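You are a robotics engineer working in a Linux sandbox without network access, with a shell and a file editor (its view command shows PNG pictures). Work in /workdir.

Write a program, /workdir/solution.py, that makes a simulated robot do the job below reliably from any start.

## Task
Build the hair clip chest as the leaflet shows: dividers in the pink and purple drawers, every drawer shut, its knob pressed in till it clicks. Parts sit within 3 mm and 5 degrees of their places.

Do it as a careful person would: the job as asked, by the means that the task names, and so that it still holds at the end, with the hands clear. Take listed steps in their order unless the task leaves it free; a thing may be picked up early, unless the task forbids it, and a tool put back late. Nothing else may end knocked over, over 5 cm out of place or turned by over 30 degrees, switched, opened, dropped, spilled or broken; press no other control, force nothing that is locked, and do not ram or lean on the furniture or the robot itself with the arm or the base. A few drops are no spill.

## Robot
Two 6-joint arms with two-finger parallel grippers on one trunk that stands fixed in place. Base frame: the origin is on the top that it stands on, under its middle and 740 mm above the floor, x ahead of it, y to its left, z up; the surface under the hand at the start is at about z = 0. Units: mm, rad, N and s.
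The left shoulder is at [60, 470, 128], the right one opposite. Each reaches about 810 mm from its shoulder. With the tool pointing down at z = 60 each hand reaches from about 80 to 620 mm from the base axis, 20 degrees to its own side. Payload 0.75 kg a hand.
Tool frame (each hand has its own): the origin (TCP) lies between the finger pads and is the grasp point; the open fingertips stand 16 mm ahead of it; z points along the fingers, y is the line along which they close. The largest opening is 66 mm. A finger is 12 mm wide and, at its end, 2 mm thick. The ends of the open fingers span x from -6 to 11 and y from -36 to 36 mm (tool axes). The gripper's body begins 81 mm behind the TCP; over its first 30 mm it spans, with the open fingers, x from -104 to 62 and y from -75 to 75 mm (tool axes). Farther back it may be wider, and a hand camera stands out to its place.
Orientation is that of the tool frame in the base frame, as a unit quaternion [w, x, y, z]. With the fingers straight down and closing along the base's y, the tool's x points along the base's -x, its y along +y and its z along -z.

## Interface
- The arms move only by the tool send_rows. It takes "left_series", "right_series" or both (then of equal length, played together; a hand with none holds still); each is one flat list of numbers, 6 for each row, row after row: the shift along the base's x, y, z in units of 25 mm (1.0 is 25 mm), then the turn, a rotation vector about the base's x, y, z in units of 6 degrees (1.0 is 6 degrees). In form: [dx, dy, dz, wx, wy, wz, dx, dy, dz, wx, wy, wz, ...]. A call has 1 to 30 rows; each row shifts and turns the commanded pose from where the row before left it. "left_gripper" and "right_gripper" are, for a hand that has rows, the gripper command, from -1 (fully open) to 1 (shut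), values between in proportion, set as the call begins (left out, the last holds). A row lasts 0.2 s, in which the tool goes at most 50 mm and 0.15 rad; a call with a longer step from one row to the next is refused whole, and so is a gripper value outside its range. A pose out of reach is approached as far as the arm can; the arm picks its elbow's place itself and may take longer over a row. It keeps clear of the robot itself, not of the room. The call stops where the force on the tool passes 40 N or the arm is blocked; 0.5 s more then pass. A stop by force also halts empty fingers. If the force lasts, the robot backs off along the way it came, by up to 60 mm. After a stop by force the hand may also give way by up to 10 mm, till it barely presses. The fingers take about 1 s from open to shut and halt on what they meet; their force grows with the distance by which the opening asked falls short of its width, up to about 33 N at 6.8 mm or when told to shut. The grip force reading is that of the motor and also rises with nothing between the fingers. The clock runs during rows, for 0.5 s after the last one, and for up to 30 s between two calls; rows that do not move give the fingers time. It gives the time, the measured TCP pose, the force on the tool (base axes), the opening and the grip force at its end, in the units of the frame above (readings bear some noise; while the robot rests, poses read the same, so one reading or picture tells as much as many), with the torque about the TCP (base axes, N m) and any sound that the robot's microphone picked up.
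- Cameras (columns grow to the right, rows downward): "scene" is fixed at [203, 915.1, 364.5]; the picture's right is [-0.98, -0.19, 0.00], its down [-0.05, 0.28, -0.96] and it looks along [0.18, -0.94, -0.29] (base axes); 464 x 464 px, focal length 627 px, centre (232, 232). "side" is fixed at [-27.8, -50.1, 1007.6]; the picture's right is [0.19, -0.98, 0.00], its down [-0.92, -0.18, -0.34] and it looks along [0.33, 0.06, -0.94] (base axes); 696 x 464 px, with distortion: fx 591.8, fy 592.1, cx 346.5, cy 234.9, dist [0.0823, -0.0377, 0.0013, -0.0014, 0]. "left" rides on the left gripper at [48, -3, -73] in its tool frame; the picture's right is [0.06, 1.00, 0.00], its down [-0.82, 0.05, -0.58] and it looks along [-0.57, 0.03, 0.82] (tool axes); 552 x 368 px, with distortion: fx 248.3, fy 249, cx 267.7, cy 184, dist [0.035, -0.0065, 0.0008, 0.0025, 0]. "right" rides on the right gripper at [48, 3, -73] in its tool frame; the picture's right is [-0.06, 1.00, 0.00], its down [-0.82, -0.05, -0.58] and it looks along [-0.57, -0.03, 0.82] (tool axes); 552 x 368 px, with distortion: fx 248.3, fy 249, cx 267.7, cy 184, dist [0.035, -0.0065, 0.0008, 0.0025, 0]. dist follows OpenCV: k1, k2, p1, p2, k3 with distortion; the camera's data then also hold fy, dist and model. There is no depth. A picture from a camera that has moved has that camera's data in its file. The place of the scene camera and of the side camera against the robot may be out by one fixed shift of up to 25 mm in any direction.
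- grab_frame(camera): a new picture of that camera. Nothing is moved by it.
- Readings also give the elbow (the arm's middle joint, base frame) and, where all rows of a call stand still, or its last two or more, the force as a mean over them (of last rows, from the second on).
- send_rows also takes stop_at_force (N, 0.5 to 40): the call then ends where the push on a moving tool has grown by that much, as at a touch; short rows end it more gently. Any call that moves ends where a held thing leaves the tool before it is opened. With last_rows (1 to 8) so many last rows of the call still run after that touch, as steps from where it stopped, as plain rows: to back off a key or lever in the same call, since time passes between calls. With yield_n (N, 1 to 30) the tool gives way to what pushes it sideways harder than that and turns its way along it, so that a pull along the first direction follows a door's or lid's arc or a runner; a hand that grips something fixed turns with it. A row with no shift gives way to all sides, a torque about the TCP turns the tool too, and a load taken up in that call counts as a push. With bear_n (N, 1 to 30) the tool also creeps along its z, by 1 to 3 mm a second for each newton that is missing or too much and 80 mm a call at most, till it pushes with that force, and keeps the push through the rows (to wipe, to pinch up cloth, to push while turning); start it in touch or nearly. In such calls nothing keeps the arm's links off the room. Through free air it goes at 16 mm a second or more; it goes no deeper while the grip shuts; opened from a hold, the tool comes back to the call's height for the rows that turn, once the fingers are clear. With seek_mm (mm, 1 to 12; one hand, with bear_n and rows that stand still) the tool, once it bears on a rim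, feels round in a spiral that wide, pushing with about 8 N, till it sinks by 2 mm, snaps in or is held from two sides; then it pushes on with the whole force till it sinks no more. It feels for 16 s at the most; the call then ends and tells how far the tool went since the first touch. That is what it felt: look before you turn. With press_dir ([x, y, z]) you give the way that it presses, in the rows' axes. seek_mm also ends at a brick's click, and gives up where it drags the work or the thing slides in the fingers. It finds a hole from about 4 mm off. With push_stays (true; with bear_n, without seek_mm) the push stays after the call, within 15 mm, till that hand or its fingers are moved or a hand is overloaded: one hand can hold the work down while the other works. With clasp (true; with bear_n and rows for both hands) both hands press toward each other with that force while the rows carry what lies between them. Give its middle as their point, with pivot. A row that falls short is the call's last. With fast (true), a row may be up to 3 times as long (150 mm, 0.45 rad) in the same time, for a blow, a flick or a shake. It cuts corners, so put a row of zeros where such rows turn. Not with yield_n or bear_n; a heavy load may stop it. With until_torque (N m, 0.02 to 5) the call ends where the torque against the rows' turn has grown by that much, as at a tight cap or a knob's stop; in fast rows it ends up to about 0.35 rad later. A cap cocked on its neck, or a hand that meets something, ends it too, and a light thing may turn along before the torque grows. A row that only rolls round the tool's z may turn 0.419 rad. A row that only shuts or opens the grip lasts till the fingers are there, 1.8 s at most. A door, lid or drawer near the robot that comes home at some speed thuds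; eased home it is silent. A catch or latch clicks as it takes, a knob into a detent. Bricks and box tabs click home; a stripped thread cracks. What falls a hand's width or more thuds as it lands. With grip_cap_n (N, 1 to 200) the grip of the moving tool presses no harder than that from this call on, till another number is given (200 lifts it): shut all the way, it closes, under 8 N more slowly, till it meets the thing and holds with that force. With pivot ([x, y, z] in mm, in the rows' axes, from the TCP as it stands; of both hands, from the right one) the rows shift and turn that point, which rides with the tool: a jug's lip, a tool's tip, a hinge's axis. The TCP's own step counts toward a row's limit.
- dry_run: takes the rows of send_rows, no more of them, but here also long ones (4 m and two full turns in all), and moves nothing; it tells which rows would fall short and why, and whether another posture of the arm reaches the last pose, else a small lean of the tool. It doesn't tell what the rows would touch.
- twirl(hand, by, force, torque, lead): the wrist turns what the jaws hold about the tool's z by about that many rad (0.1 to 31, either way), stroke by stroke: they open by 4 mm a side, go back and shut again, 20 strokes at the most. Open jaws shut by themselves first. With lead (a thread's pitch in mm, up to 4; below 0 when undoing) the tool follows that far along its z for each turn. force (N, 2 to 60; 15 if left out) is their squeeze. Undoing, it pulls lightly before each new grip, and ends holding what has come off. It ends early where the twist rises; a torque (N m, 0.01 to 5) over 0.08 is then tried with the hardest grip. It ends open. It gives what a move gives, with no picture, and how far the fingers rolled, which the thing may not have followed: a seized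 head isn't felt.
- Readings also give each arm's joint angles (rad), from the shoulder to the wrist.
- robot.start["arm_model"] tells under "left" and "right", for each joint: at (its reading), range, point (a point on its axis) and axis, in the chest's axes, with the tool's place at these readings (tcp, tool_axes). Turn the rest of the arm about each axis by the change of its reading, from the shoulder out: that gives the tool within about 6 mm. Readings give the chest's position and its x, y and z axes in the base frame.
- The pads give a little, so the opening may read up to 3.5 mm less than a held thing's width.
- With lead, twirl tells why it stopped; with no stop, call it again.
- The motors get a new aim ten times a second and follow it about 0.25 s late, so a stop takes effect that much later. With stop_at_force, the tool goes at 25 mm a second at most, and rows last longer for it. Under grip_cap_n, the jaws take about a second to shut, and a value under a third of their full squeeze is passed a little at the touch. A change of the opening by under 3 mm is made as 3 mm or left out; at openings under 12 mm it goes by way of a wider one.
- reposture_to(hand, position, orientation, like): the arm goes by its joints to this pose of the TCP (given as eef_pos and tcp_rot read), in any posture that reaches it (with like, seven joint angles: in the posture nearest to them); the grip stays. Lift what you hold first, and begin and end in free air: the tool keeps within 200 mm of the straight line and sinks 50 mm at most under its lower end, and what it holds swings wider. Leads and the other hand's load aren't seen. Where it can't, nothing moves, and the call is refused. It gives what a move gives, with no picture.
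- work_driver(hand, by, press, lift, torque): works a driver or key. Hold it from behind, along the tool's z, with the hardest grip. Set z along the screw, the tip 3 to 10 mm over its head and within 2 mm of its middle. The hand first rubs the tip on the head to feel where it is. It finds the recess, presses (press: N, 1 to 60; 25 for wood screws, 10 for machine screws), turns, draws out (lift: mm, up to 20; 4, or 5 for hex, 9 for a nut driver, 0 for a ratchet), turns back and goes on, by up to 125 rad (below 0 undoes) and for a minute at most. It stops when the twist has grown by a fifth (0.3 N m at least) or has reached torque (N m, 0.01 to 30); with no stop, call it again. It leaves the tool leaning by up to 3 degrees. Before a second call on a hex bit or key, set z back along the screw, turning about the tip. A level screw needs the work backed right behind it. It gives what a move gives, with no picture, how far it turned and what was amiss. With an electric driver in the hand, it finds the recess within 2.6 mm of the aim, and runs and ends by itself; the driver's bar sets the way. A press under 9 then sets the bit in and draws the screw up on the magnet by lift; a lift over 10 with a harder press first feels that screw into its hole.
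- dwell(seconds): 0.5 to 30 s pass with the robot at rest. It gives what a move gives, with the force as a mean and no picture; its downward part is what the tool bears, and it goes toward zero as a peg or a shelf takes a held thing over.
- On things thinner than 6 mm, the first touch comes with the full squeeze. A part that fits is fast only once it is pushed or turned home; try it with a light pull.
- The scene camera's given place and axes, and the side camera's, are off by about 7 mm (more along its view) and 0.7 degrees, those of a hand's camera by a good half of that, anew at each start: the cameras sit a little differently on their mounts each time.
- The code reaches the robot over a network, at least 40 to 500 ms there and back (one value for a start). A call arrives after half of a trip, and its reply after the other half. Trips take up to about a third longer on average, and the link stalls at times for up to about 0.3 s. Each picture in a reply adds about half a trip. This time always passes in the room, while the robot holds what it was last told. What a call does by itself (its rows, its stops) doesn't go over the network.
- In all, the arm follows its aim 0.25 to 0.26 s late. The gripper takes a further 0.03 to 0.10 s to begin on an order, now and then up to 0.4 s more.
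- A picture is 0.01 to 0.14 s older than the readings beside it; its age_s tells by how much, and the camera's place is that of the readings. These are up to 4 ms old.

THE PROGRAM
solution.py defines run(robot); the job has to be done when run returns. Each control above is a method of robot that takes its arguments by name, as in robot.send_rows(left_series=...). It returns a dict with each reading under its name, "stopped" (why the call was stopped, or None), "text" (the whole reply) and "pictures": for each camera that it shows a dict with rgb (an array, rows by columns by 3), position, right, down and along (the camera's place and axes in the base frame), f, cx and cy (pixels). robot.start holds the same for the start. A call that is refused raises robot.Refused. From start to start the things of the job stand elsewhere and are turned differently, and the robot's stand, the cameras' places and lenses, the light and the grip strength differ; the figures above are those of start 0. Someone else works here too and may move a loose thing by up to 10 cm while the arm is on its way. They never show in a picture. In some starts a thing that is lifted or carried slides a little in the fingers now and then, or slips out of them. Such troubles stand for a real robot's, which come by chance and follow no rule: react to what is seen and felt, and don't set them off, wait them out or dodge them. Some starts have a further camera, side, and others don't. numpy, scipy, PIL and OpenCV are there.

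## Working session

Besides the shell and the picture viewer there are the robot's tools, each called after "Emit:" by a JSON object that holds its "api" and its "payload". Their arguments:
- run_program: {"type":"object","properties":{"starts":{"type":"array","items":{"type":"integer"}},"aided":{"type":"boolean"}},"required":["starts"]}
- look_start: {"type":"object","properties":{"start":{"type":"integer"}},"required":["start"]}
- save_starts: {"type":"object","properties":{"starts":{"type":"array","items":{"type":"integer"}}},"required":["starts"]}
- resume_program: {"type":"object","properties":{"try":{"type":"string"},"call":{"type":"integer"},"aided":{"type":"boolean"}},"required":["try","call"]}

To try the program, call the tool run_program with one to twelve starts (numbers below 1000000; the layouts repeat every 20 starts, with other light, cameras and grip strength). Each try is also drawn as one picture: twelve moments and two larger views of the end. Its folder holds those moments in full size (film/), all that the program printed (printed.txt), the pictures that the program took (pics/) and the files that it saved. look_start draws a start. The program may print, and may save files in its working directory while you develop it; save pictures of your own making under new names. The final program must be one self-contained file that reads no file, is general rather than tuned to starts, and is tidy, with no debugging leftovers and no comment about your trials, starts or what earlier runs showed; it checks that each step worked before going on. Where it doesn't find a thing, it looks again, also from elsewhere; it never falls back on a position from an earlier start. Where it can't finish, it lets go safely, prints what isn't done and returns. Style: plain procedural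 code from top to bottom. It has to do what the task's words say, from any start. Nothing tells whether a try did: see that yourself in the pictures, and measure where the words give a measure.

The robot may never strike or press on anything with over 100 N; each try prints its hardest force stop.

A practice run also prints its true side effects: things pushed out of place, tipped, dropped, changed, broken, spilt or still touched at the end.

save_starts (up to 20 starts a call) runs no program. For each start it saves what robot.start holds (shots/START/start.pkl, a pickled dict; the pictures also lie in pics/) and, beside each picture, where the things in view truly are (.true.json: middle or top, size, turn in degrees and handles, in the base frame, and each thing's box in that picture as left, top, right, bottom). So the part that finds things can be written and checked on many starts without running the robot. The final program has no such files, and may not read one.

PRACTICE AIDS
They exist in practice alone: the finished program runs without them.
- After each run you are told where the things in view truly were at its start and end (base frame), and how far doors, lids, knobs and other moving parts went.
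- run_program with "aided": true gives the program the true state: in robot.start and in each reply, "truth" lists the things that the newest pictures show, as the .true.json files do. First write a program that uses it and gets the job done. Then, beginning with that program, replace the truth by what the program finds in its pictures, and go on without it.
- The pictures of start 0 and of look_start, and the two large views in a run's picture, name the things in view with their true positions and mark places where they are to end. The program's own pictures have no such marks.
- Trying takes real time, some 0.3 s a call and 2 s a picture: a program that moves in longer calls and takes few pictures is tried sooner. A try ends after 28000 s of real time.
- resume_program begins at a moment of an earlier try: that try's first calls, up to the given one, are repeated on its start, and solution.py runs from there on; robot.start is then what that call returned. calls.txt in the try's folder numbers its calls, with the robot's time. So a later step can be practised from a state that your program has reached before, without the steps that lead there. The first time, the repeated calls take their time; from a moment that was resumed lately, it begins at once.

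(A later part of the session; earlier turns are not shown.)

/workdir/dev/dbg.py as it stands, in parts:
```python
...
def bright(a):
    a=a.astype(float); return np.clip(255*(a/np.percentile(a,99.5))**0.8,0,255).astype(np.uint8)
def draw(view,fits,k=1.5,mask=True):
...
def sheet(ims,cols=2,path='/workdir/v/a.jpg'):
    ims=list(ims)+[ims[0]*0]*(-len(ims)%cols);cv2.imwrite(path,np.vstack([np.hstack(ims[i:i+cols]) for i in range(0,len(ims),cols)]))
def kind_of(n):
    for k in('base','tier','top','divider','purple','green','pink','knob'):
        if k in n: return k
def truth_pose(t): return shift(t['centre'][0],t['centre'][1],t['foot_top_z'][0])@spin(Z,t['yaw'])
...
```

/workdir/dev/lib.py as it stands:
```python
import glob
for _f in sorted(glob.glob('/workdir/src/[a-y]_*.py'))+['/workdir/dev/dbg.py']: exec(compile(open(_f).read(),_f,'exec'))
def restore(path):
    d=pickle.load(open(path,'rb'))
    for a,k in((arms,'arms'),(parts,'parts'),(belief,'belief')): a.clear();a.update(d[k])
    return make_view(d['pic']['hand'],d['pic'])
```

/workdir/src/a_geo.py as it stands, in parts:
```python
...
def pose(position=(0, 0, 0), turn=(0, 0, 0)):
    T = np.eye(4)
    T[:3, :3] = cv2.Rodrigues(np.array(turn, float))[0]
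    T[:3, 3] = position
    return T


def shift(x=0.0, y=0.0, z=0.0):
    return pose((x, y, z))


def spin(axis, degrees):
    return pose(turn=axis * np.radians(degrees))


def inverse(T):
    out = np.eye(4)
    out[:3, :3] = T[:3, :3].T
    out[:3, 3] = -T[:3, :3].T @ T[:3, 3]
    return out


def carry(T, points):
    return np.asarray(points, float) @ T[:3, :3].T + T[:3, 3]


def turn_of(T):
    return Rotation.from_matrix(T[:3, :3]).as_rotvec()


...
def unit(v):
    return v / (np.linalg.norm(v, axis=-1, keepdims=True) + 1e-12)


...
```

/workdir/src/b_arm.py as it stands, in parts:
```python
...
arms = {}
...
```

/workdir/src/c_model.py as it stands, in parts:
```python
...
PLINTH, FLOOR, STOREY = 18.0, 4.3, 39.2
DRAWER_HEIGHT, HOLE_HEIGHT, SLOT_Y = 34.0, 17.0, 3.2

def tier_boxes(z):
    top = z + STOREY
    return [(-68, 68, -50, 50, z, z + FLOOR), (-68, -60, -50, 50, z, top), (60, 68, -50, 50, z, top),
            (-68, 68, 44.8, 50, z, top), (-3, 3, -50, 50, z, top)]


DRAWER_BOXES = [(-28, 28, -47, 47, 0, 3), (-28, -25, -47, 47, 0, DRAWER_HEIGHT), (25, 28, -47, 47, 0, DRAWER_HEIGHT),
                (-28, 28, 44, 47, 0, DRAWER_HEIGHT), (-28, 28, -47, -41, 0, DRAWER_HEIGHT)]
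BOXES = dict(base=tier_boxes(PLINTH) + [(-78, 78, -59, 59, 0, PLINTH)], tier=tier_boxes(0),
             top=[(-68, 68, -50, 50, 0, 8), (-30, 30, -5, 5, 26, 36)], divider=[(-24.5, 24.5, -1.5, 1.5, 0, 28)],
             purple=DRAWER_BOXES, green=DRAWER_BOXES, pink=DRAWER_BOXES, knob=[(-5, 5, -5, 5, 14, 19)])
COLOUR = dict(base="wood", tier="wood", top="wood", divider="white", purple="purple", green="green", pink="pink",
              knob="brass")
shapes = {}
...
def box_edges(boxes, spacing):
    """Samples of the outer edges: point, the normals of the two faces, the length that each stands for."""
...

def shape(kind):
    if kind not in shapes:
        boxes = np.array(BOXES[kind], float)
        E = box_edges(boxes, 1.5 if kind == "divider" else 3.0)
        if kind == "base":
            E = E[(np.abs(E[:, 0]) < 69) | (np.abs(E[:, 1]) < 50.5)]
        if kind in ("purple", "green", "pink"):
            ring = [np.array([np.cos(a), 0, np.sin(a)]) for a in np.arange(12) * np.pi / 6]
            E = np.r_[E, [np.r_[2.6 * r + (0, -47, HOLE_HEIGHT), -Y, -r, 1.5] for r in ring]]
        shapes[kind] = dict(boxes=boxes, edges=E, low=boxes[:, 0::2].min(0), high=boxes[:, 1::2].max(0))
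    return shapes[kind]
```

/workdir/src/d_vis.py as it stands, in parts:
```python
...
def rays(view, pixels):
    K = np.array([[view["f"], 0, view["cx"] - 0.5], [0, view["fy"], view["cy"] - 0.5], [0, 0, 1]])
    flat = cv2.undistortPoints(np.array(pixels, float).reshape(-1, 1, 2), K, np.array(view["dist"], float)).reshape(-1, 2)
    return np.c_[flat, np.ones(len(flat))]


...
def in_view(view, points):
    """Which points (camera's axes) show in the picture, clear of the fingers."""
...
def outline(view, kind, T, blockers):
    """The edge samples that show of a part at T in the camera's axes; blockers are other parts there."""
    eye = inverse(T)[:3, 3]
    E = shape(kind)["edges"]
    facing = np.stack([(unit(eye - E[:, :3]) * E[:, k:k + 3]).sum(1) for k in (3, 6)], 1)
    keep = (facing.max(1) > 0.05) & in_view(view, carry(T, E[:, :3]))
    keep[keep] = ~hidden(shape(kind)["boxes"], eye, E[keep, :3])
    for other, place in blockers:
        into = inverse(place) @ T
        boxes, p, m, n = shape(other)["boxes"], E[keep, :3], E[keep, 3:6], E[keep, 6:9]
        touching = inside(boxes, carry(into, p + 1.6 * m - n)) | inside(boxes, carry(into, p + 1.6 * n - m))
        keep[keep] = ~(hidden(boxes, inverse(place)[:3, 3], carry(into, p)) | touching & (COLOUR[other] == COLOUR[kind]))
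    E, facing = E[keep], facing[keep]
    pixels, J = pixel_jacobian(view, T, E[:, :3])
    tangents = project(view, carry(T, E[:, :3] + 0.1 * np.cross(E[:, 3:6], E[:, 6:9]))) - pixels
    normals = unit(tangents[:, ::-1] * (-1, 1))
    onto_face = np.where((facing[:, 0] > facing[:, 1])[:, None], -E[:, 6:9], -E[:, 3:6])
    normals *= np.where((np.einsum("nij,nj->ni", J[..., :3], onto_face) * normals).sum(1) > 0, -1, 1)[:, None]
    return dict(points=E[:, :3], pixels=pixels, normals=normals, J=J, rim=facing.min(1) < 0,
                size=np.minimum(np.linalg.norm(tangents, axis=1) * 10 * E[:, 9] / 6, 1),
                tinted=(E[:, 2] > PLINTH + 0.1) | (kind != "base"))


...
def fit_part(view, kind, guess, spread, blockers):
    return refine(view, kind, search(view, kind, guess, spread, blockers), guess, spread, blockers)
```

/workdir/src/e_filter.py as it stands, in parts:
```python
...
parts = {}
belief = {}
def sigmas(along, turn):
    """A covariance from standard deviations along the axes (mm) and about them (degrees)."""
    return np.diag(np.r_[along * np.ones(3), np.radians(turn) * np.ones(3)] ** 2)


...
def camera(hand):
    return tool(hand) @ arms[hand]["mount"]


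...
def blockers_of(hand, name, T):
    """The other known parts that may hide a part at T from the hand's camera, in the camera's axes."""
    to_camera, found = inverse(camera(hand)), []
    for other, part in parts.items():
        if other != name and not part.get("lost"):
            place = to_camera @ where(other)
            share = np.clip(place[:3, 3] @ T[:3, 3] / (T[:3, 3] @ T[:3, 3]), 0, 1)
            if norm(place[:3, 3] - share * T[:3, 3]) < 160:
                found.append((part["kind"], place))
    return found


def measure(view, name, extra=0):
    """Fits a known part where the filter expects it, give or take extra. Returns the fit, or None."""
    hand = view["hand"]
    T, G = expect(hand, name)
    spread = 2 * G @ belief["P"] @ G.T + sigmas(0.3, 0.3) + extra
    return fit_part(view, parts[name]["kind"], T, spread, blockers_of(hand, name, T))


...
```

View /workdir/v/a.jpg

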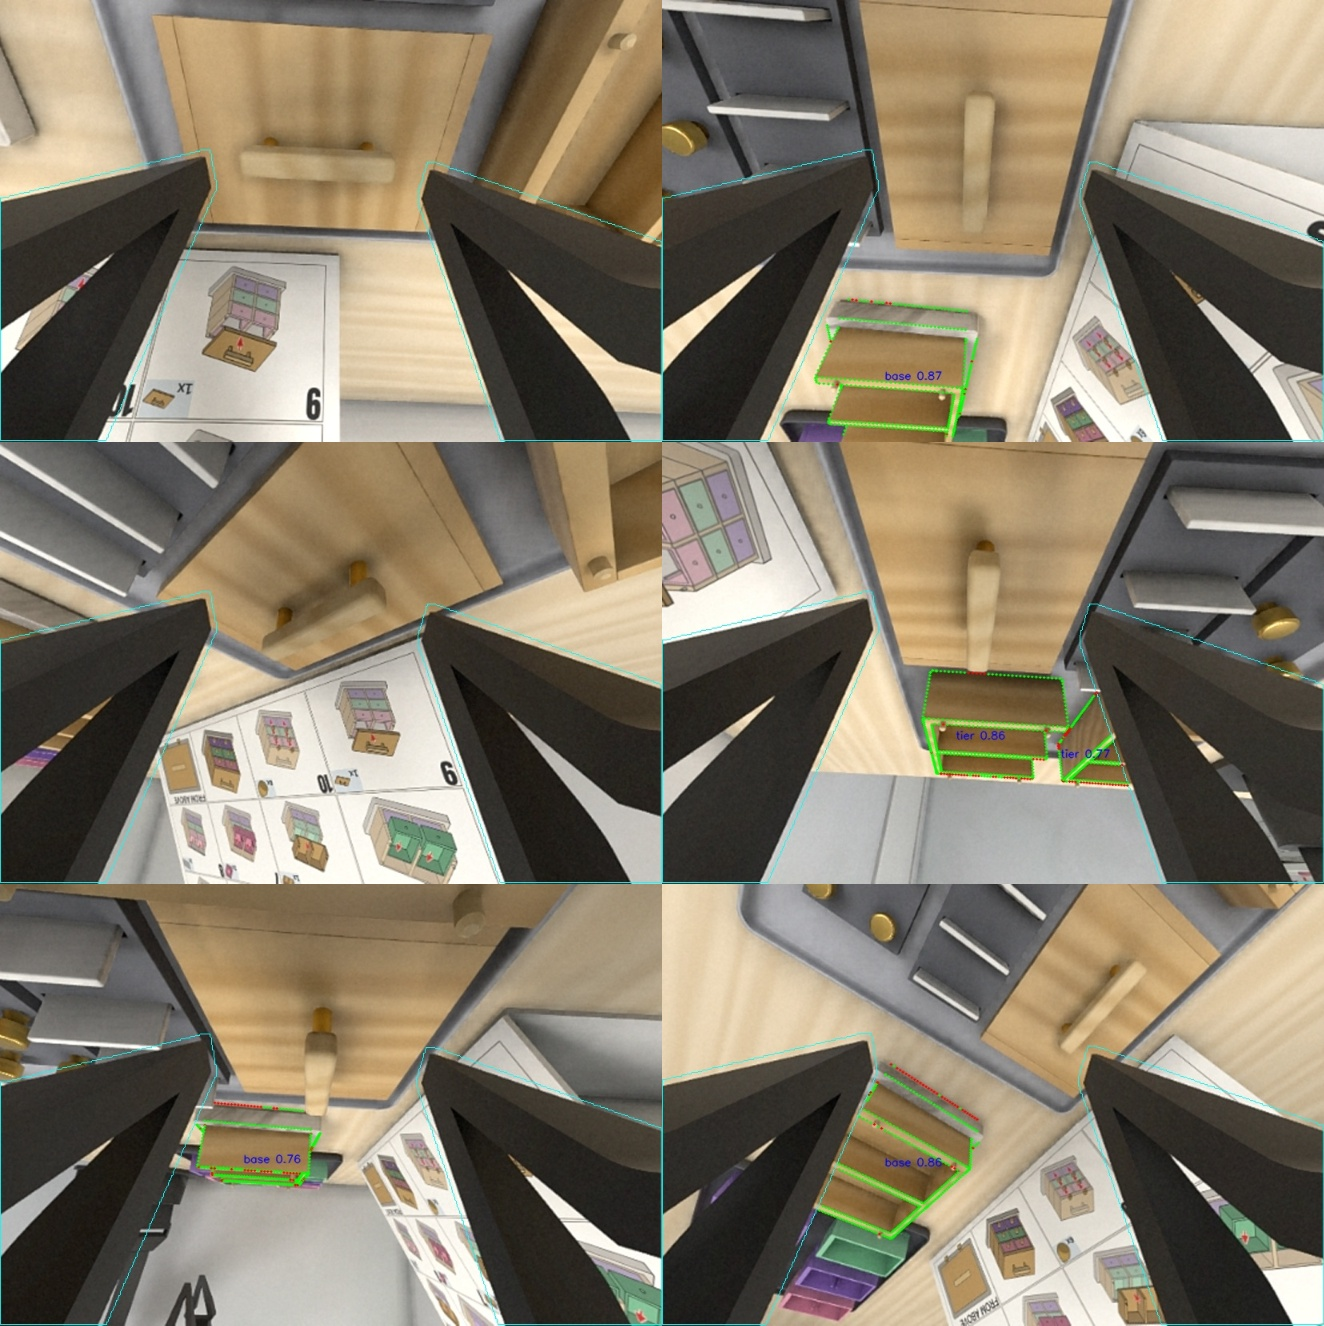

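View /workdir/v/b.jpg

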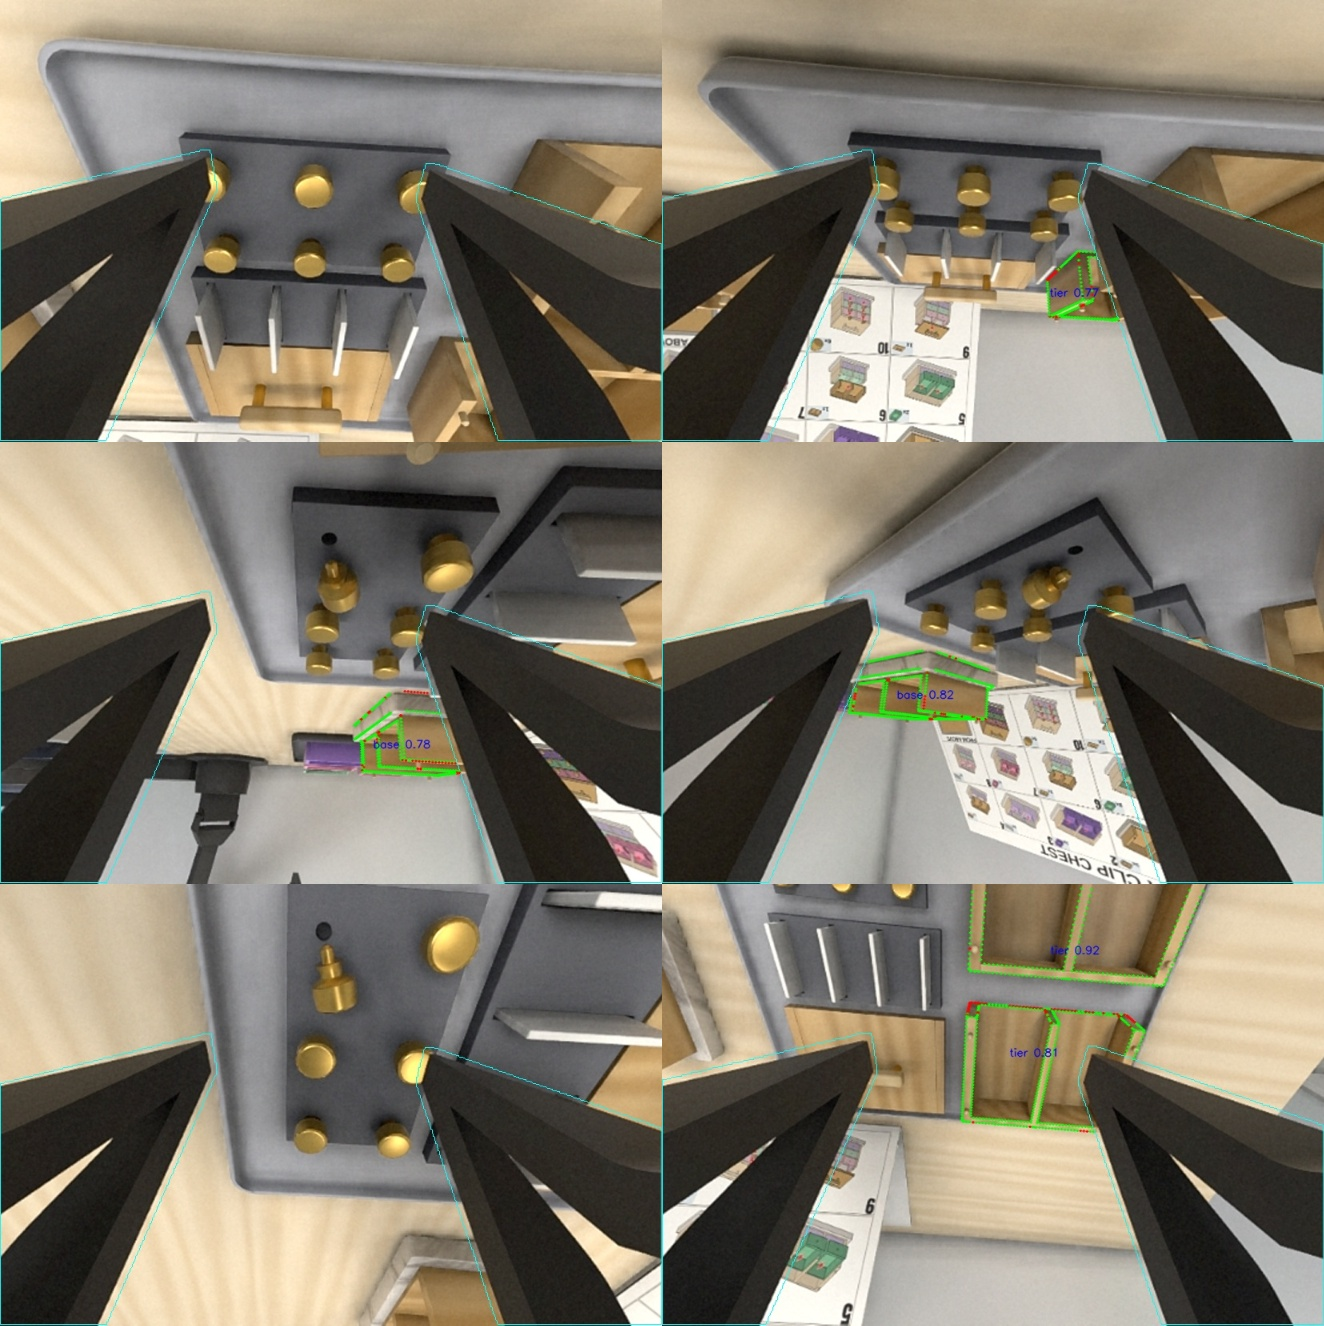

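```bash
cd /workdir; python3 - <<'E'
exec(open('dev/lib.py').read())
ims=[]
for n,(x,y) in [('k4',(280,75)),('k2',(282,115)),('k3',(320,115)),('k0',(260,160)),('k1',(260,160)),('k2',(372,100))]:
    v=restore('runs/013_start6/%s.pkl'%n)
    c=bright(v['rgb'][:,:,::-1])[y-45:y+45,x-45:x+45]
    ims.append(cv2.resize(c,None,fx=5,fy=5,interpolation=cv2.INTER_CUBIC))
sheet(ims,3,'v/a.jpg')
E
grep -n -i "knob" all_truth.txt | head; cat shots/9/pics/*scene.true.json | python3 -c "
import json,sys
d=json.load(sys.stdin)
for t in (d if isinstance(d,list) else d['things']): print(t)
"
```

```text
6:   drawer knob [275.0, 230.0, 16.0] [15.0, 15.0, 20.0] 90.0 0 [6.0, 26.0] {}
7:   drawer knob [275.0, 270.0, 16.0] [15.0, 15.0, 20.0] 90.0 0 [6.0, 26.0] {}
23:   drawer knob [275.0, 230.0, 16.0] [15.0, 15.0, 20.0] 90.0 0 [6.0, 26.0] {}
24:   drawer knob [275.0, 270.0, 16.0] [15.0, 15.0, 20.0] 90.0 0 [6.0, 26.0] {}
40:   drawer knob [275.0, 230.0, 16.0] [15.0, 15.0, 20.0] 90.0 0 [6.0, 26.0] {}
41:   drawer knob [275.0, 270.0, 16.0] [15.0, 15.0, 20.0] 90.0 0 [6.0, 26.0] {}
57:   drawer knob [275.0, 230.0, 16.0] [15.0, 15.0, 20.0] 90.0 0 [6.0, 26.0] {}
58:   drawer knob [275.0, 270.0, 16.0] [15.0, 15.0, 20.0] 90.0 0 [6.0, 26.0] {}
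74:   drawer knob [275.0, 230.0, 16.0] [15.0, 15.0, 20.0] 90.0 0 [6.0, 26.0] {}
75:   drawer knob [275.0, 270.0, 16.0] [15.0, 15.0, 20.0] 90.0 0 [6.0, 26.0] {}
{'name': 'clip chest base', 'centre': [368.0, 22.0, 32.0], 'size': [156.0, 118.0, 63.0], 'yaw': 36.0, 'tilt': 0, 'foot_top_z': [0.0, 63.0], 'box': [148, 209, 238, 282]}
{'name': 'chest tier', 'centre': [305.0, 405.0, 27.0], 'size': [136.0, 100.0, 45.0], 'yaw': -1.0, 'tilt': 0, 'foot_top_z': [4.0, 49.0], 'box': [173, 366, 258, 433]}
{'name': 'chest tier', 'centre': [439.0, 385.0, 27.0], 'size': [136.0, 100.0, 45.0], 'yaw': -90.0, 'tilt': 0, 'foot_top_z': [4.0, 49.0], 'box': [102, 346, 172, 429]}
{'name': 'chest top', 'centre': [454.0, 228.0, 22.0], 'size': [136.0, 100.0, 36.0], 'yaw': -90.0, 'tilt': 0, 'foot_top_z': [4.0, 40.0], 'box': [110, 294, 171, 352]}
{'name': 'purple chest drawer', 'centre': [422.0, -247.0, 21.0], 'size': [56.0, 34.0, 94.0], 'yaw': -85.0, 'tilt': 90, 'foot_top_z': [4.0, 38.0], 'box': [158, 158, 197, 180]}
{'name': 'white drawer divider', 'centre': [366.0, 283.0, 19.0], 'size': [49.0, 3.0, 28.0], 'yaw': 0.0, 'tilt': 0, 'foot_top_z': [5.0, 33.0], 'box': [172, 337, 200, 346]}
{'name': 'purple chest drawer', 'centre': [295.0, -171.0, 21.0], 'size': [56.0, 34.0, 94.0], 'yaw': -85.0, 'tilt': 90, 'foot_top_z': [4.0, 38.0], 'box': [208, 178, 250, 204]}
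{'name': 'white drawer divider', 'centre': [366.0, 248.0, 19.0], 'size': [49.0, 3.0, 28.0], 'yaw': 0.0, 'tilt': 0, 'foot_top_z': [5.0, 33.0], 'box': [174, 322, 201, 331]}
{'name': 'green chest drawer', 'centre': [309.0, -343.0, 21.0], 'size': [56.0, 34.0, 94.0], 'yaw': -85.0, 'tilt': 90, 'foot_top_z': [4.0, 38.0], 'box': [205, 138, 234, 162]}
{'name': 'green chest drawer', 'centre': [414.0, -161.0, 21.0], 'size': [56.0, 34.0, 94.0], 'yaw': -85.0, 'tilt': 90, 'foot_top_z': [4.0, 38.0], 'box': [157, 179, 198, 206]}
{'name': 'pink chest drawer', 'centre': [302.0, -257.0, 21.0], 'size': [56.0, 34.0, 94.0], 'yaw': -85.0, 'tilt': 90, 'foot_top_z': [4.0, 38.0], 'box': [207, 158, 246, 179]}
{'name': 'white drawer divider', 'centre': [366.0, 213.0, 19.0], 'size': [49.0, 3.0, 28.0], 'yaw': 0.0, 'tilt': 0, 'foot_top_z': [5.0, 33.0], 'box': [175, 308, 201, 317]}
{'name': 'pink chest drawer', 'centre': [429.0, -332.0, 21.0], 'size': [56.0, 34.0, 94.0], 'yaw': -85.0, 'tilt': 90, 'foot_top_z': [4.0, 38.0], 'box': [158, 139, 196, 159]}
{'name': 'white drawer divider', 'centre': [366.0, 178.0, 19.0], 'size': [49.0, 3.0, 28.0], 'yaw': 0.0, 'tilt': 0, 'foot_top_z': [5.0, 33.0], 'box': [177, 294, 202, 303]}
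{'name': 'drawer knob', 'centre': [321.0, 314.0, 12.0], 'size': [15.0, 15.0, 20.0], 'yaw': 32.0, 'tilt': 90, 'foot_top_z': [4.0, 19.0], 'box': [205, 353, 216, 362]}
{'name': 'drawer knob', 'centre': [289.0, 320.0, 12.0], 'size': [15.0, 15.0, 20.0], 'yaw': 68.0, 'tilt': 90, 'foot_top_z': [4.0, 19.0], 'box': [224, 355, 233, 366]}
```

View /workdir/v/a.jpg

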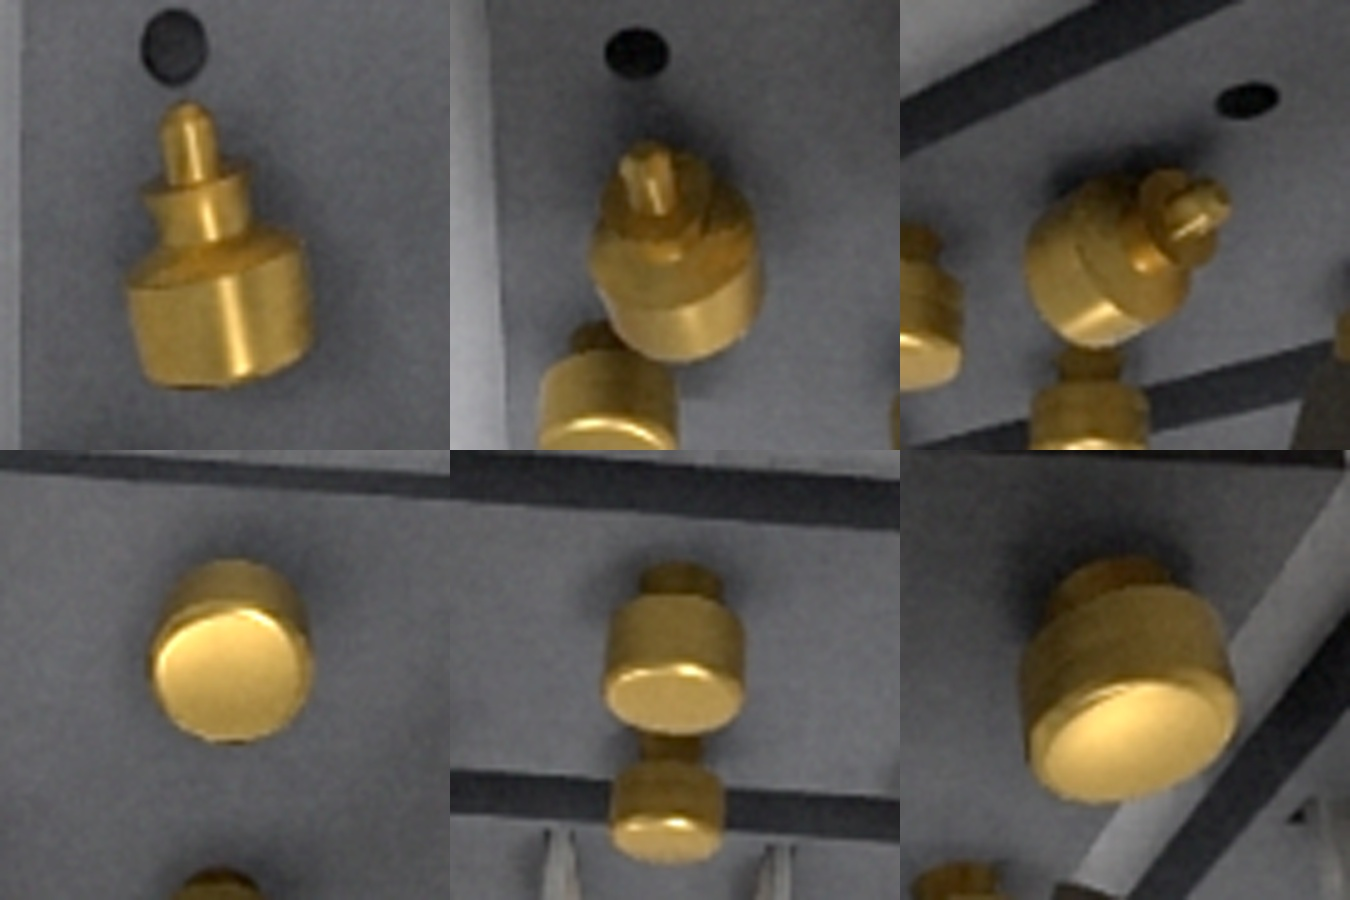

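```bash
cd /workdir; ls shots/9/pics; python3 - <<'E'
exec(open('dev/lib.py').read())
ims=[]
for s in (9,8):
  d=pickle.load(open('shots/%d/start.pkl'%s,'rb'))
  for c in ('scene',):
    a=d['pictures'][c]['rgb'][:,:,::-1]
    ims.append(cv2.resize(bright(a)[250:464,80:330],None,fx=3,fy=3,interpolation=cv2.INTER_CUBIC))
  print(s,d['pictures'].keys())
sheet(ims,2,'v/a.jpg')
E
```

```text
000_left.json
000_left.png
000_left.true.json
000_right.json
000_right.png
000_right.true.json
000_scene.json
000_scene.png
000_scene.true.json
000_side.json
000_side.png
000_side.true.json
9 dict_keys(['scene', 'right', 'left', 'side'])
8 dict_keys(['scene', 'right', 'left', 'side'])
```

View /workdir/v/a.jpg

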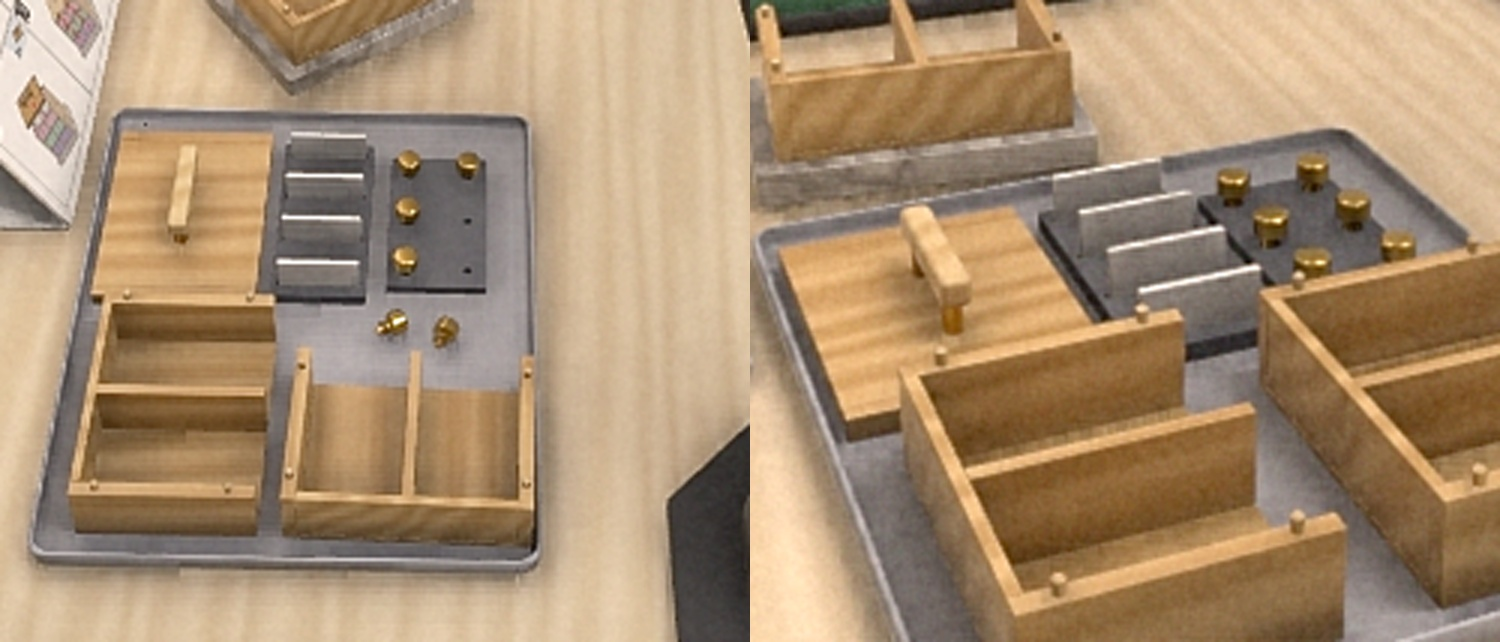

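```bash
cd /workdir; python3 - <<'E'
exec(open('dev/lib.py').read())
a=cv2.imread('runs/013_start6/film.png');print(a.shape)
cv2.imwrite('v/b.jpg',a[-a.shape[0]*2//5:])
ims=[]
for n in ['t0','t1','t2','t3']:
    v=restore('runs/013_start6/%s.pkl'%n)
    a=bright(v['rgb'][:,:,::-1])
    im=cv2.resize(a,None,fx=2,fy=2,interpolation=cv2.INTER_CUBIC)
    BOXES['top']=[(-68,68,-50,50,0,10),(-30,30,-5,5,26,36)];shapes.clear()
    f=measure(v,'top',sigmas(2,1))
    print(n,f['quality'],(camera('left')@f['pose'])[:3,3],turn_of(camera('left')@f['pose'])*57.3)
    ims.append(draw(v,[f],2,False)[:480,150:950])
sheet(ims,2,'v/a.jpg')
E
```

```text
(1000, 1280, 3)
t0 0.7035325848161574 [451.86 227.48   4.62] [  0.     0.28 -89.65]
t1 0.7826439764158275 [454.61 227.47   4.51] [  0.83  -0.92 -90.  ]
t2 0.6020739493389878 [455.58 227.79   3.84] [  0.52  -0.55 -90.06]
t3 0.7769408822866595 [454.53 227.18   4.48] [  0.22  -0.22 -90.  ]
```

View /workdir/v/a.jpg

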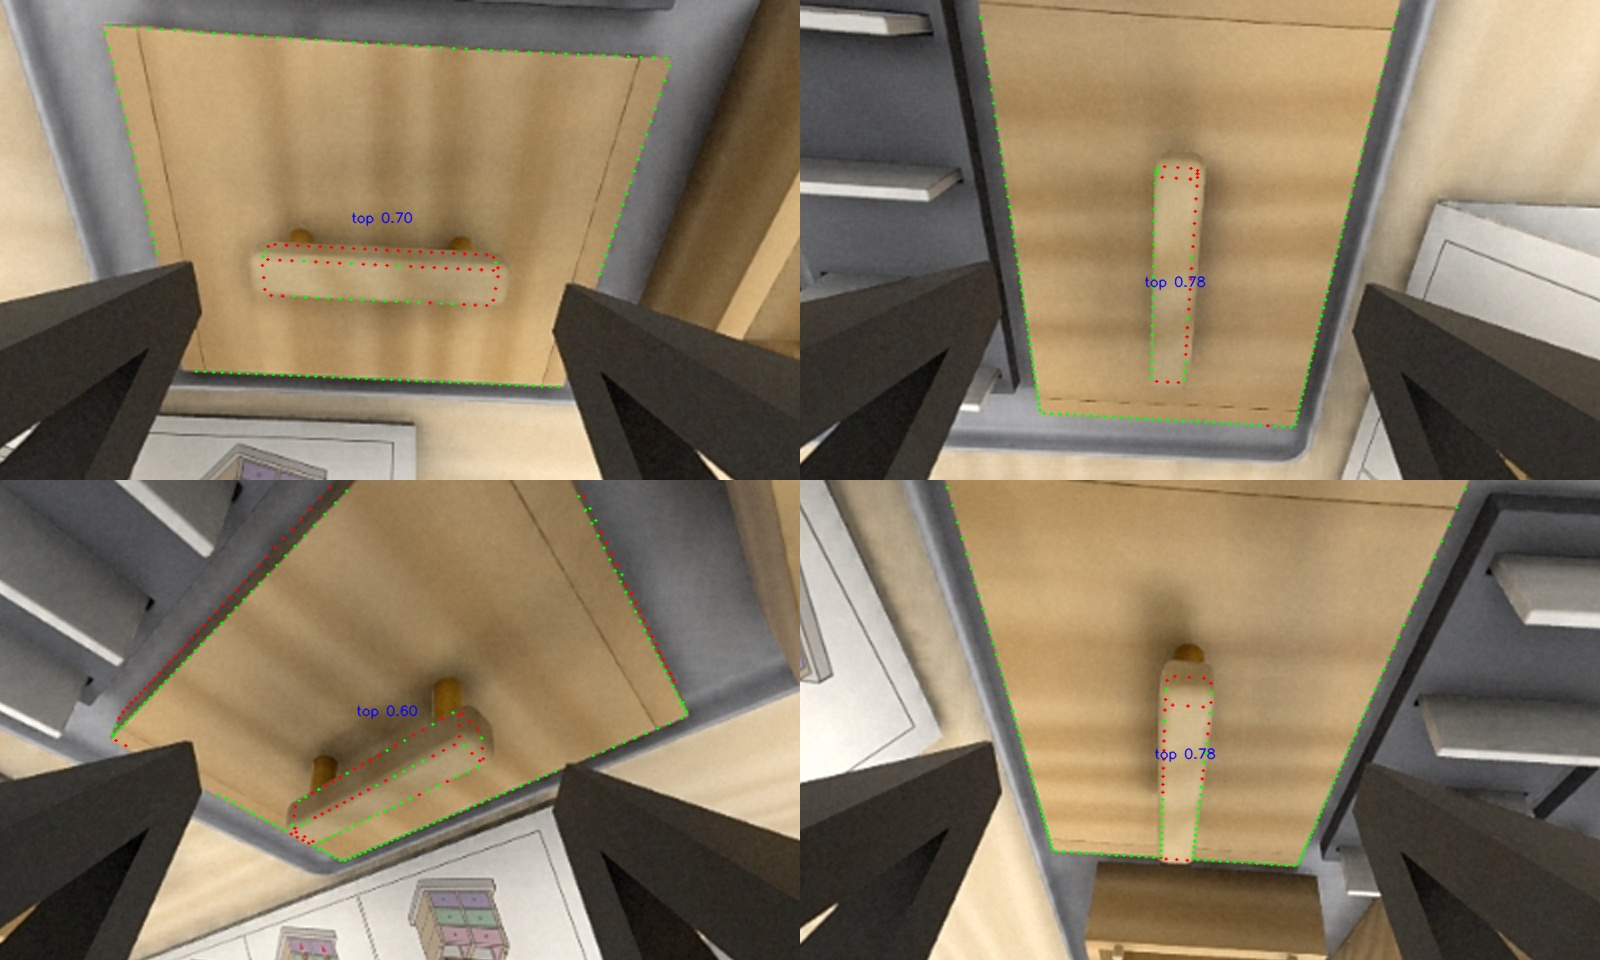

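View /workdir/v/b.jpg

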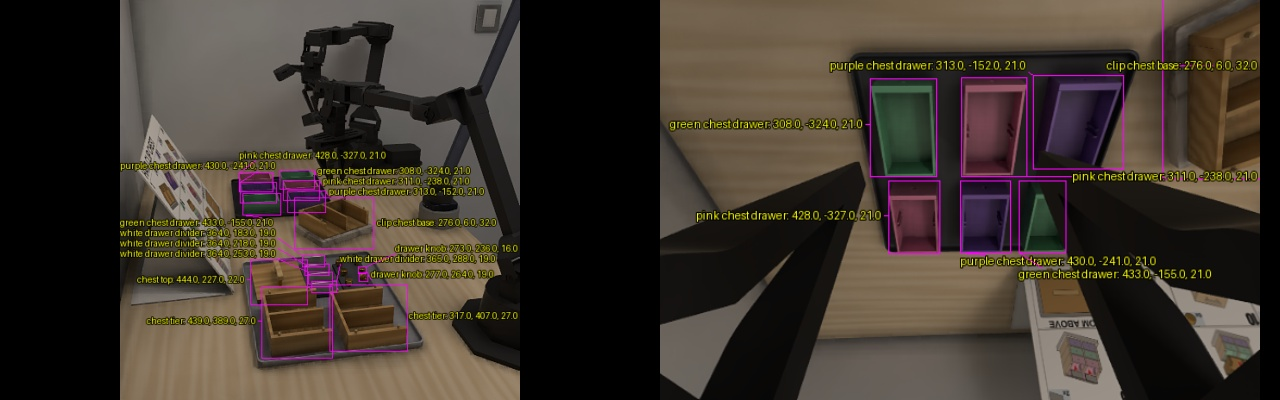

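```bash
cd /workdir; python3 - <<'E'
exec(open('dev/lib.py').read())
import json
for s in range(20):
    T={}
    for f in glob.glob('shots/%d/pics/*.true.json'%s):
        d=json.load(open(f))
        for t in (d if isinstance(d,list) else d['things']): T[(t['name'],tuple(t['centre']))]=t
    T=list(T.values())
    def cor(t): 
        k=kind_of(t['name']);f=shape(k);return carry(truth_pose(t),[(x,y,0) for x in(f['low'][0],f['high'][0]) for y in (f['low'][1],f['high'][1])])
    D=np.vstack([cor(t) for t in T if 'chest drawer' in t['name']]);L=np.vstack([cor(t) for t in T if kind_of(t['name']) in('top','tier','divider')])
    b=[t for t in T if 'base' in t['name']][0]
    print(s,b['centre'][:2],b['yaw'],'drawers',len(D)//4,D.min(0)[:2].round(),D.max(0)[:2].round(),[t['yaw'] for t in T if 'chest drawer' in t['name']][0],'left',L.min(0)[:2].round(),L.max(0)[:2].round())
d=pickle.load(open('shots/10/start.pkl','rb'))
print(d['arm_model']['left'])
E
python3 -c "
import cv2,numpy as np
a=cv2.imread('/workdir/shots/10/pics/000_side.png');b=cv2.imread('/workdir/shots/10/pics/000_scene.png')
cv2.imwrite('/workdir/v/a.jpg',cv2.resize(np.hstack([x for x in (a,b) if x is not None]),None,fx=1.3,fy=1.3))"
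```

```text
0 [416.0, 26.0] 11.0 drawers 6 [ 261. -344.] [ 475. -116.] -90.0 left [257. 160.] [504. 453.]
1 [383.0, 27.0] -76.0 drawers 6 [ 262. -344.] [ 479. -112.] -89.0 left [257. 160.] [504. 453.]
2 [370.0, 22.0] -113.0 drawers 6 [ 272. -352.] [ 486. -124.] -90.0 left [257. 160.] [504. 453.]
3 [403.0, 19.0] -83.0 drawers 6 [ 250. -358.] [ 483. -112.] -95.0 left [257. 160.] [504. 453.]
4 [401.0, 36.0] -166.0 drawers 6 [ 264. -378.] [ 486. -142.] -88.0 left [257. 160.] [504. 453.]
5 [362.0, 29.0] -142.0 drawers 6 [ 261. -372.] [ 487. -133.] -87.0 left [257. 160.] [504. 453.]
6 [395.0, 9.0] -95.0 drawers 6 [ 260. -357.] [ 481. -122.] -92.0 left [257. 160.] [504. 453.]
7 [382.0, 32.0] -167.0 drawers 6 [ 253. -351.] [ 470. -119.] -91.0 left [257. 160.] [504. 453.]
8 [419.0, 45.0] -6.0 drawers 6 [ 258. -363.] [ 482. -125.] -93.0 left [257. 160.] [504. 453.]
9 [368.0, 22.0] 36.0 drawers 6 [ 246. -375.] [ 478. -129.] -85.0 left [236. 160.] [504. 456.]
10 [390.0, -69.0] -167.0 drawers 6 [ 271. -461.] [ 486. -233.] -90.0 left [257.  60.] [504. 353.]
11 [338.0, 28.0] -96.0 drawers 6 [ 209. -390.] [ 434. -152.] -87.0 left [207. 160.] [454. 453.]
12 [410.0, 35.0] -172.0 drawers 6 [ 255. -367.] [ 472. -135.] -89.0 left [257. 160.] [504. 453.]
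13 [372.0, 16.0] 148.0 drawers 6 [ 254. -377.] [ 472. -144.] -91.0 left [257. 160.] [504. 453.]
14 [371.0, 3.0] 179.0 drawers 6 [ 269. -413.] [ 485. -182.] -91.0 left [257. 110.] [504. 403.]
15 [375.0, 14.0] -23.0 drawers 6 [ 257. -350.] [ 474. -118.] -91.0 left [257. 160.] [504. 453.]
16 [407.0, 51.0] -2.0 drawers 6 [ 264. -375.] [ 480. -144.] -91.0 left [257. 160.] [504. 453.]
17 [402.0, -74.0] -100.0 drawers 6 [ 261. -490.] [ 479. -258.] -89.0 left [257.  60.] [504. 353.]
18 [360.0, 8.0] -154.0 drawers 6 [ 255. -371.] [ 486. -128.] -86.0 left [257. 160.] [504. 453.]
19 [398.0, 28.0] -96.0 drawers 6 [ 264. -357.] [ 485. -121.] -88.0 left [257. 160.] [504. 453.]
{'at': [0.00262, -0.0672, 0.0, 1.72892, -0.00192, 1.49103, 0.00122], 'range': [[-3.05433, 3.05433], [-1.81514, 1.22173], [0.0, 0.0], [0.03491, 3.10669], [-3.05433, 3.05433], [-1.8326, 2.19911], [-3.05433, 3.05433]], 'point': [[60.0, 470.0, -48.0], [60.0, 470.0, 0.0], [60.0, 470.0, 0.0], [99.3, 469.9, 303.4], [298.4, 469.4, 285.2], [398.0, 469.1, 276.1], [396.9, 469.3, 171.4]], 'axis': [[0.0, 0.0, -1.0], [0.0026, 1.0, 0.0], [0.0, 0.0, 0.0], [0.0026, 1.0, 0.0], [-0.9959, 0.0026, 0.0908], [0.0028, 1.0, 0.002], [0.0112, -0.002, 0.9999]], 'slides': [False, False, False, False, False, False, False], 'tcp': [395.9, 469.5, 76.4], 'tool_axes': [[-0.9999, 0.0007, 0.0104], [0.0007, 1.0, 0.002], [-0.0104, 0.002, -0.9999]]}
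```

View /workdir/v/a.jpg

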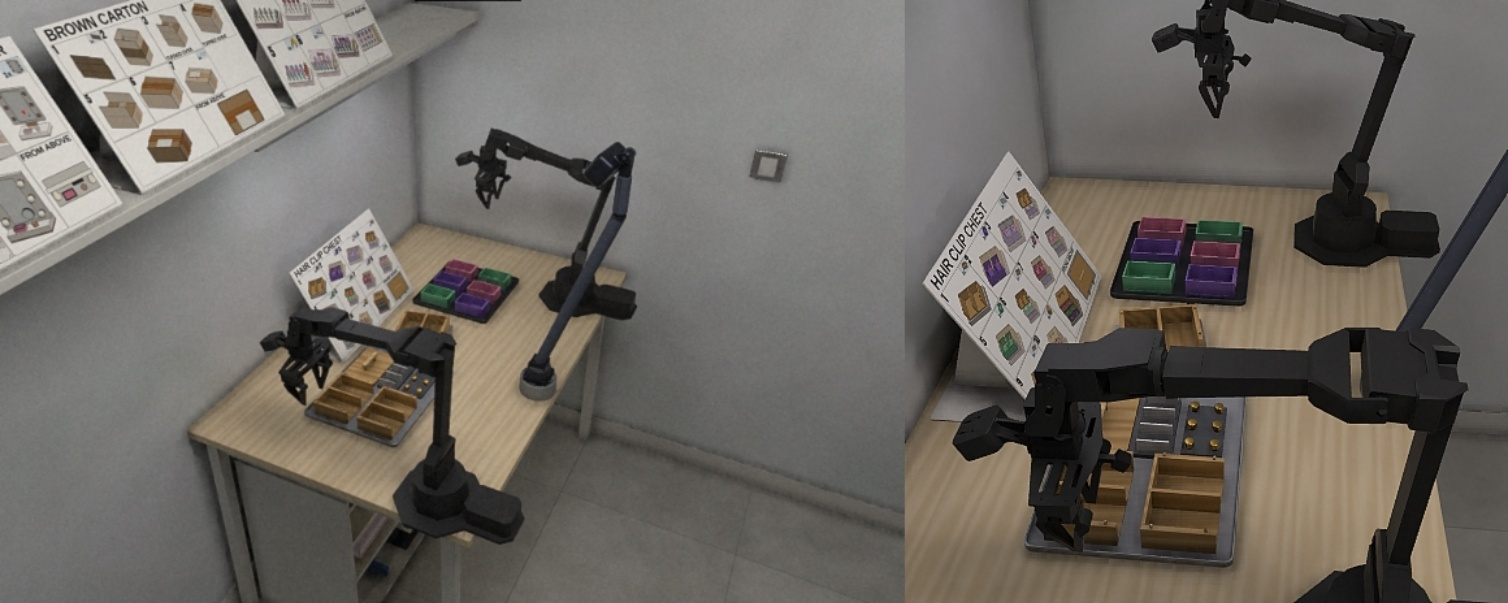

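```bash
cd /workdir; python3 - <<'E'
import re
s=open('src/c_model.py').read()
a=s.index('BOXES = dict(base');b=s.index('COLOUR = ')
s=s[:a]+'''KNOB_PROFILE = [(0, 0), (0, 1.4), (1, 2.25), (6, 2.25), (6, 4.5), (8, 3.6), (12, 3.6), (12, 7.5), (19, 7.5), (20, 6.5), (20, 0)]
BOXES = dict(base=tier_boxes(PLINTH) + [(-78, 78, -59, 59, 0, PLINTH)], tier=tier_boxes(0),
             top=[(-68, 68, -50, 50, 0, 10), (-33, 33, -6, 6, 26, 36)], divider=[(-24.5, 24.5, -1.5, 1.5, 0, 28)],
             purple=DRAWER_BOXES, green=DRAWER_BOXES, pink=DRAWER_BOXES, rack=[(-40, 40, -40, 40, -5, 7)],
             knob=[(-a, a, -b, b, 12, 19) for a, b in ((7.1, 2.4), (5.3, 5.3), (2.4, 7.1))]
             + [(-3.1, 3.1, -3.1, 3.1, 6, 6.5), (-2.5, 2.5, -2.5, 2.5, 6, 20), (-1, 1, -1, 1, 0, 6)])
'''+s[b:]
s=s.replace('''knob="brass")''','''knob="brass", rack=None)''')
a=s.index('def shape(kind)')
s=s[:a]+'''def round_edges(profile):
    """The like for a turned part: its rims, and the lines between narrow facets along it."""
    rows = []
    profile = np.array(profile, float)
    runs = unit(np.diff(profile, axis=0))
    for angle in np.arange(36) * 10.0:
        here, before, after = (spin(Z, angle + d)[:3, :3] for d in (0, -5, 5))
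        normals = [np.array([dz, 0, -dr]) for dz, dr in runs]
        for k, ((z0, r0), (z1, r1)) in enumerate(zip(profile[:-1], profile[1:])):
            if k and runs[k - 1, 0] * runs[k, 1] < runs[k - 1, 1] * runs[k, 0] and (r0 > 4 or angle % 30 == 0):
                rows.append(np.r_[here @ (r0, 0, z0), here @ normals[k - 1], here @ normals[k], r0 / (5.7 if r0 > 4 else 1.9)])
            for f in (np.arange(int(z1 - z0)) + 0.5) / max(int(z1 - z0), 1):
                rows.append(np.r_[here @ (r0 + f * (r1 - r0), 0, z0 + f * (z1 - z0)), before @ normals[k], after @ normals[k], 1])
    return np.array(rows)


def shape(kind):
    if kind not in shapes:
        boxes = np.array(BOXES[kind], float)
        E = round_edges(KNOB_PROFILE) if kind == "knob" else box_edges(boxes, 1.5 if kind == "divider" else 3.0)
        if kind == "base":
            E = E[(np.abs(E[:, 0]) < 69) | (np.abs(E[:, 1]) < 50.5)]
        if kind == "top":
            E = E[E[:, 2] < 11]
        if kind in DRAWERS:
            ring = [np.array([np.cos(a), 0, np.sin(a)]) for a in np.arange(12) * np.pi / 6]
            E = np.r_[E, [np.r_[2.6 * r + (0, -47, HOLE_HEIGHT), -Y, -r, 1.5] for r in ring]]
        shapes[kind] = dict(boxes=boxes, edges=E, low=boxes[:, 0::2].min(0), high=boxes[:, 1::2].max(0))
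    return shapes[kind]
'''
s=s.replace("DRAWER_HEIGHT, HOLE","DRAWERS = (\"purple\", \"green\", \"pink\")\nDRAWER_HEIGHT, HOLE",1)
open('src/c_model.py','w').write(s)
s=open('src/d_vis.py').read()
s=s.replace('''    keep = (facing.max(1) > 0.05) & in_view(view, carry(T, E[:, :3]))
''','''    keep = facing.prod(1) < 0 if kind == "knob" else facing.max(1) > 0.05
    keep &= in_view(view, carry(T, E[:, :3]))
''')
s=s.replace("0.1 * np.cross(E[:, 3:6], E[:, 6:9])))","0.1 * unit(np.cross(E[:, 3:6], E[:, 6:9]))))")
open('src/d_vis.py','w').write(s)
s=open('src/e_filter.py').read()
s=s.replace('''    to_camera, found = inverse(camera(hand)), []
''','''    to_camera = inverse(camera(hand))
    found = [("rack", T)] if parts[name].get("racked") else []
''')
open('src/e_filter.py','w').write(s)
exec(open('dev/lib.py').read())
ims=[]
for n,(x,y) in [('k4',(280,75)),('k2',(282,115)),('k3',(320,115)),('k0',(260,160)),('k1',(260,160)),('k2',(372,100))]:
    v=restore('runs/013_start6/%s.pkl'%n)
    print(arms['left']['flex']*1000,np.sqrt(np.diag(belief['P']))[6:12]*1000)
    C=camera('left');d=C[:3,:3]@rays(v,[(x,y)])[0];p=C[:3,3]+d*(19-C[2,3])/d[2]
    if len(ims)<3:
        T=pose(p)@spin(Z,188)@spin(X,90)@shift(z=-12);sp=sigmas(2,np.array([8,8,.1]));bl=[]
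    else:
        T=shift(p[0],p[1],6);sp=sigmas(np.array([2,2,1]),np.array([1,1,.1]));bl=[('rack',inverse(C)@T)]
    best=None
    for a in ((-40,0,40,140,180,220) if len(ims)<3 else (0,)):
        G=inverse(C)@pose(p)@spin(Z,a)@pose(-p)@T
        f=fit_part(v,'knob',G,sp,bl)
        if f and (best is None or f['quality']>best['quality']):best=f
    f=best;print(n,f['quality'],(C@f['pose'])[:3,2:].T)
    im=cv2.resize(bright(v['rgb'][:,:,::-1])[y-45:y+45,x-45:x+45],None,fx=5,fy=5,interpolation=cv2.INTER_CUBIC)
    for u,m in zip(f['pixels'],f['matched']): cv2.circle(im,tuple(np.round((u-(x-45,y-45)+.5)*5-.5).astype(int)),1,(0,255,0) if m>.4 else (0,0,255),-1)
    ims.append(im)
sheet(ims,3,'v/a.jpg')
E
```

```text
[ 0.    0.29 -2.38 -6.39  7.28  0.  ] [0.   0.33 1.81 5.17 6.28 0.  ]
k4 0.5607615942455546 [[  0.26  -0.96   0.12]
 [275.01 271.01  14.42]]
[ 0.   -0.54 -2.79 -2.69 20.21  0.  ] [0.   0.43 1.89 5.72 9.13 0.  ]
k2 0.7173800845745693 [[ -0.28   0.95   0.15]
 [285.27 238.79  18.24]]
[ 0.    0.29 -2.38 -6.39  7.28  0.  ] [0.   0.33 1.81 5.17 6.28 0.  ]
k3 0.6504197133376619 [[  0.35  -0.93  -0.04]
 [273.67 272.46  20.21]]
[ 0.   -0.71 -1.35 -3.97 16.73  0.  ] [0.   0.61 2.5  6.9  9.44 0.  ]
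k0 0.7026494638373512 [[ -0.01  -0.     1.  ]
 [276.55 227.9    5.2 ]]
[ 0.   -0.9  -2.88 -4.54 17.7   0.  ] [0.   0.51 2.12 6.19 9.38 0.  ]
k1 0.8329913616735823 [[ -0.02  -0.     1.  ]
 [275.95 228.5    5.  ]]
[ 0.   -0.54 -2.79 -2.69 20.21  0.  ] [0.   0.43 1.89 5.72 9.13 0.  ]
k2 0.7730131215269502 [[ -0.01   0.01   1.  ]
 [313.78 268.97   6.67]]
```

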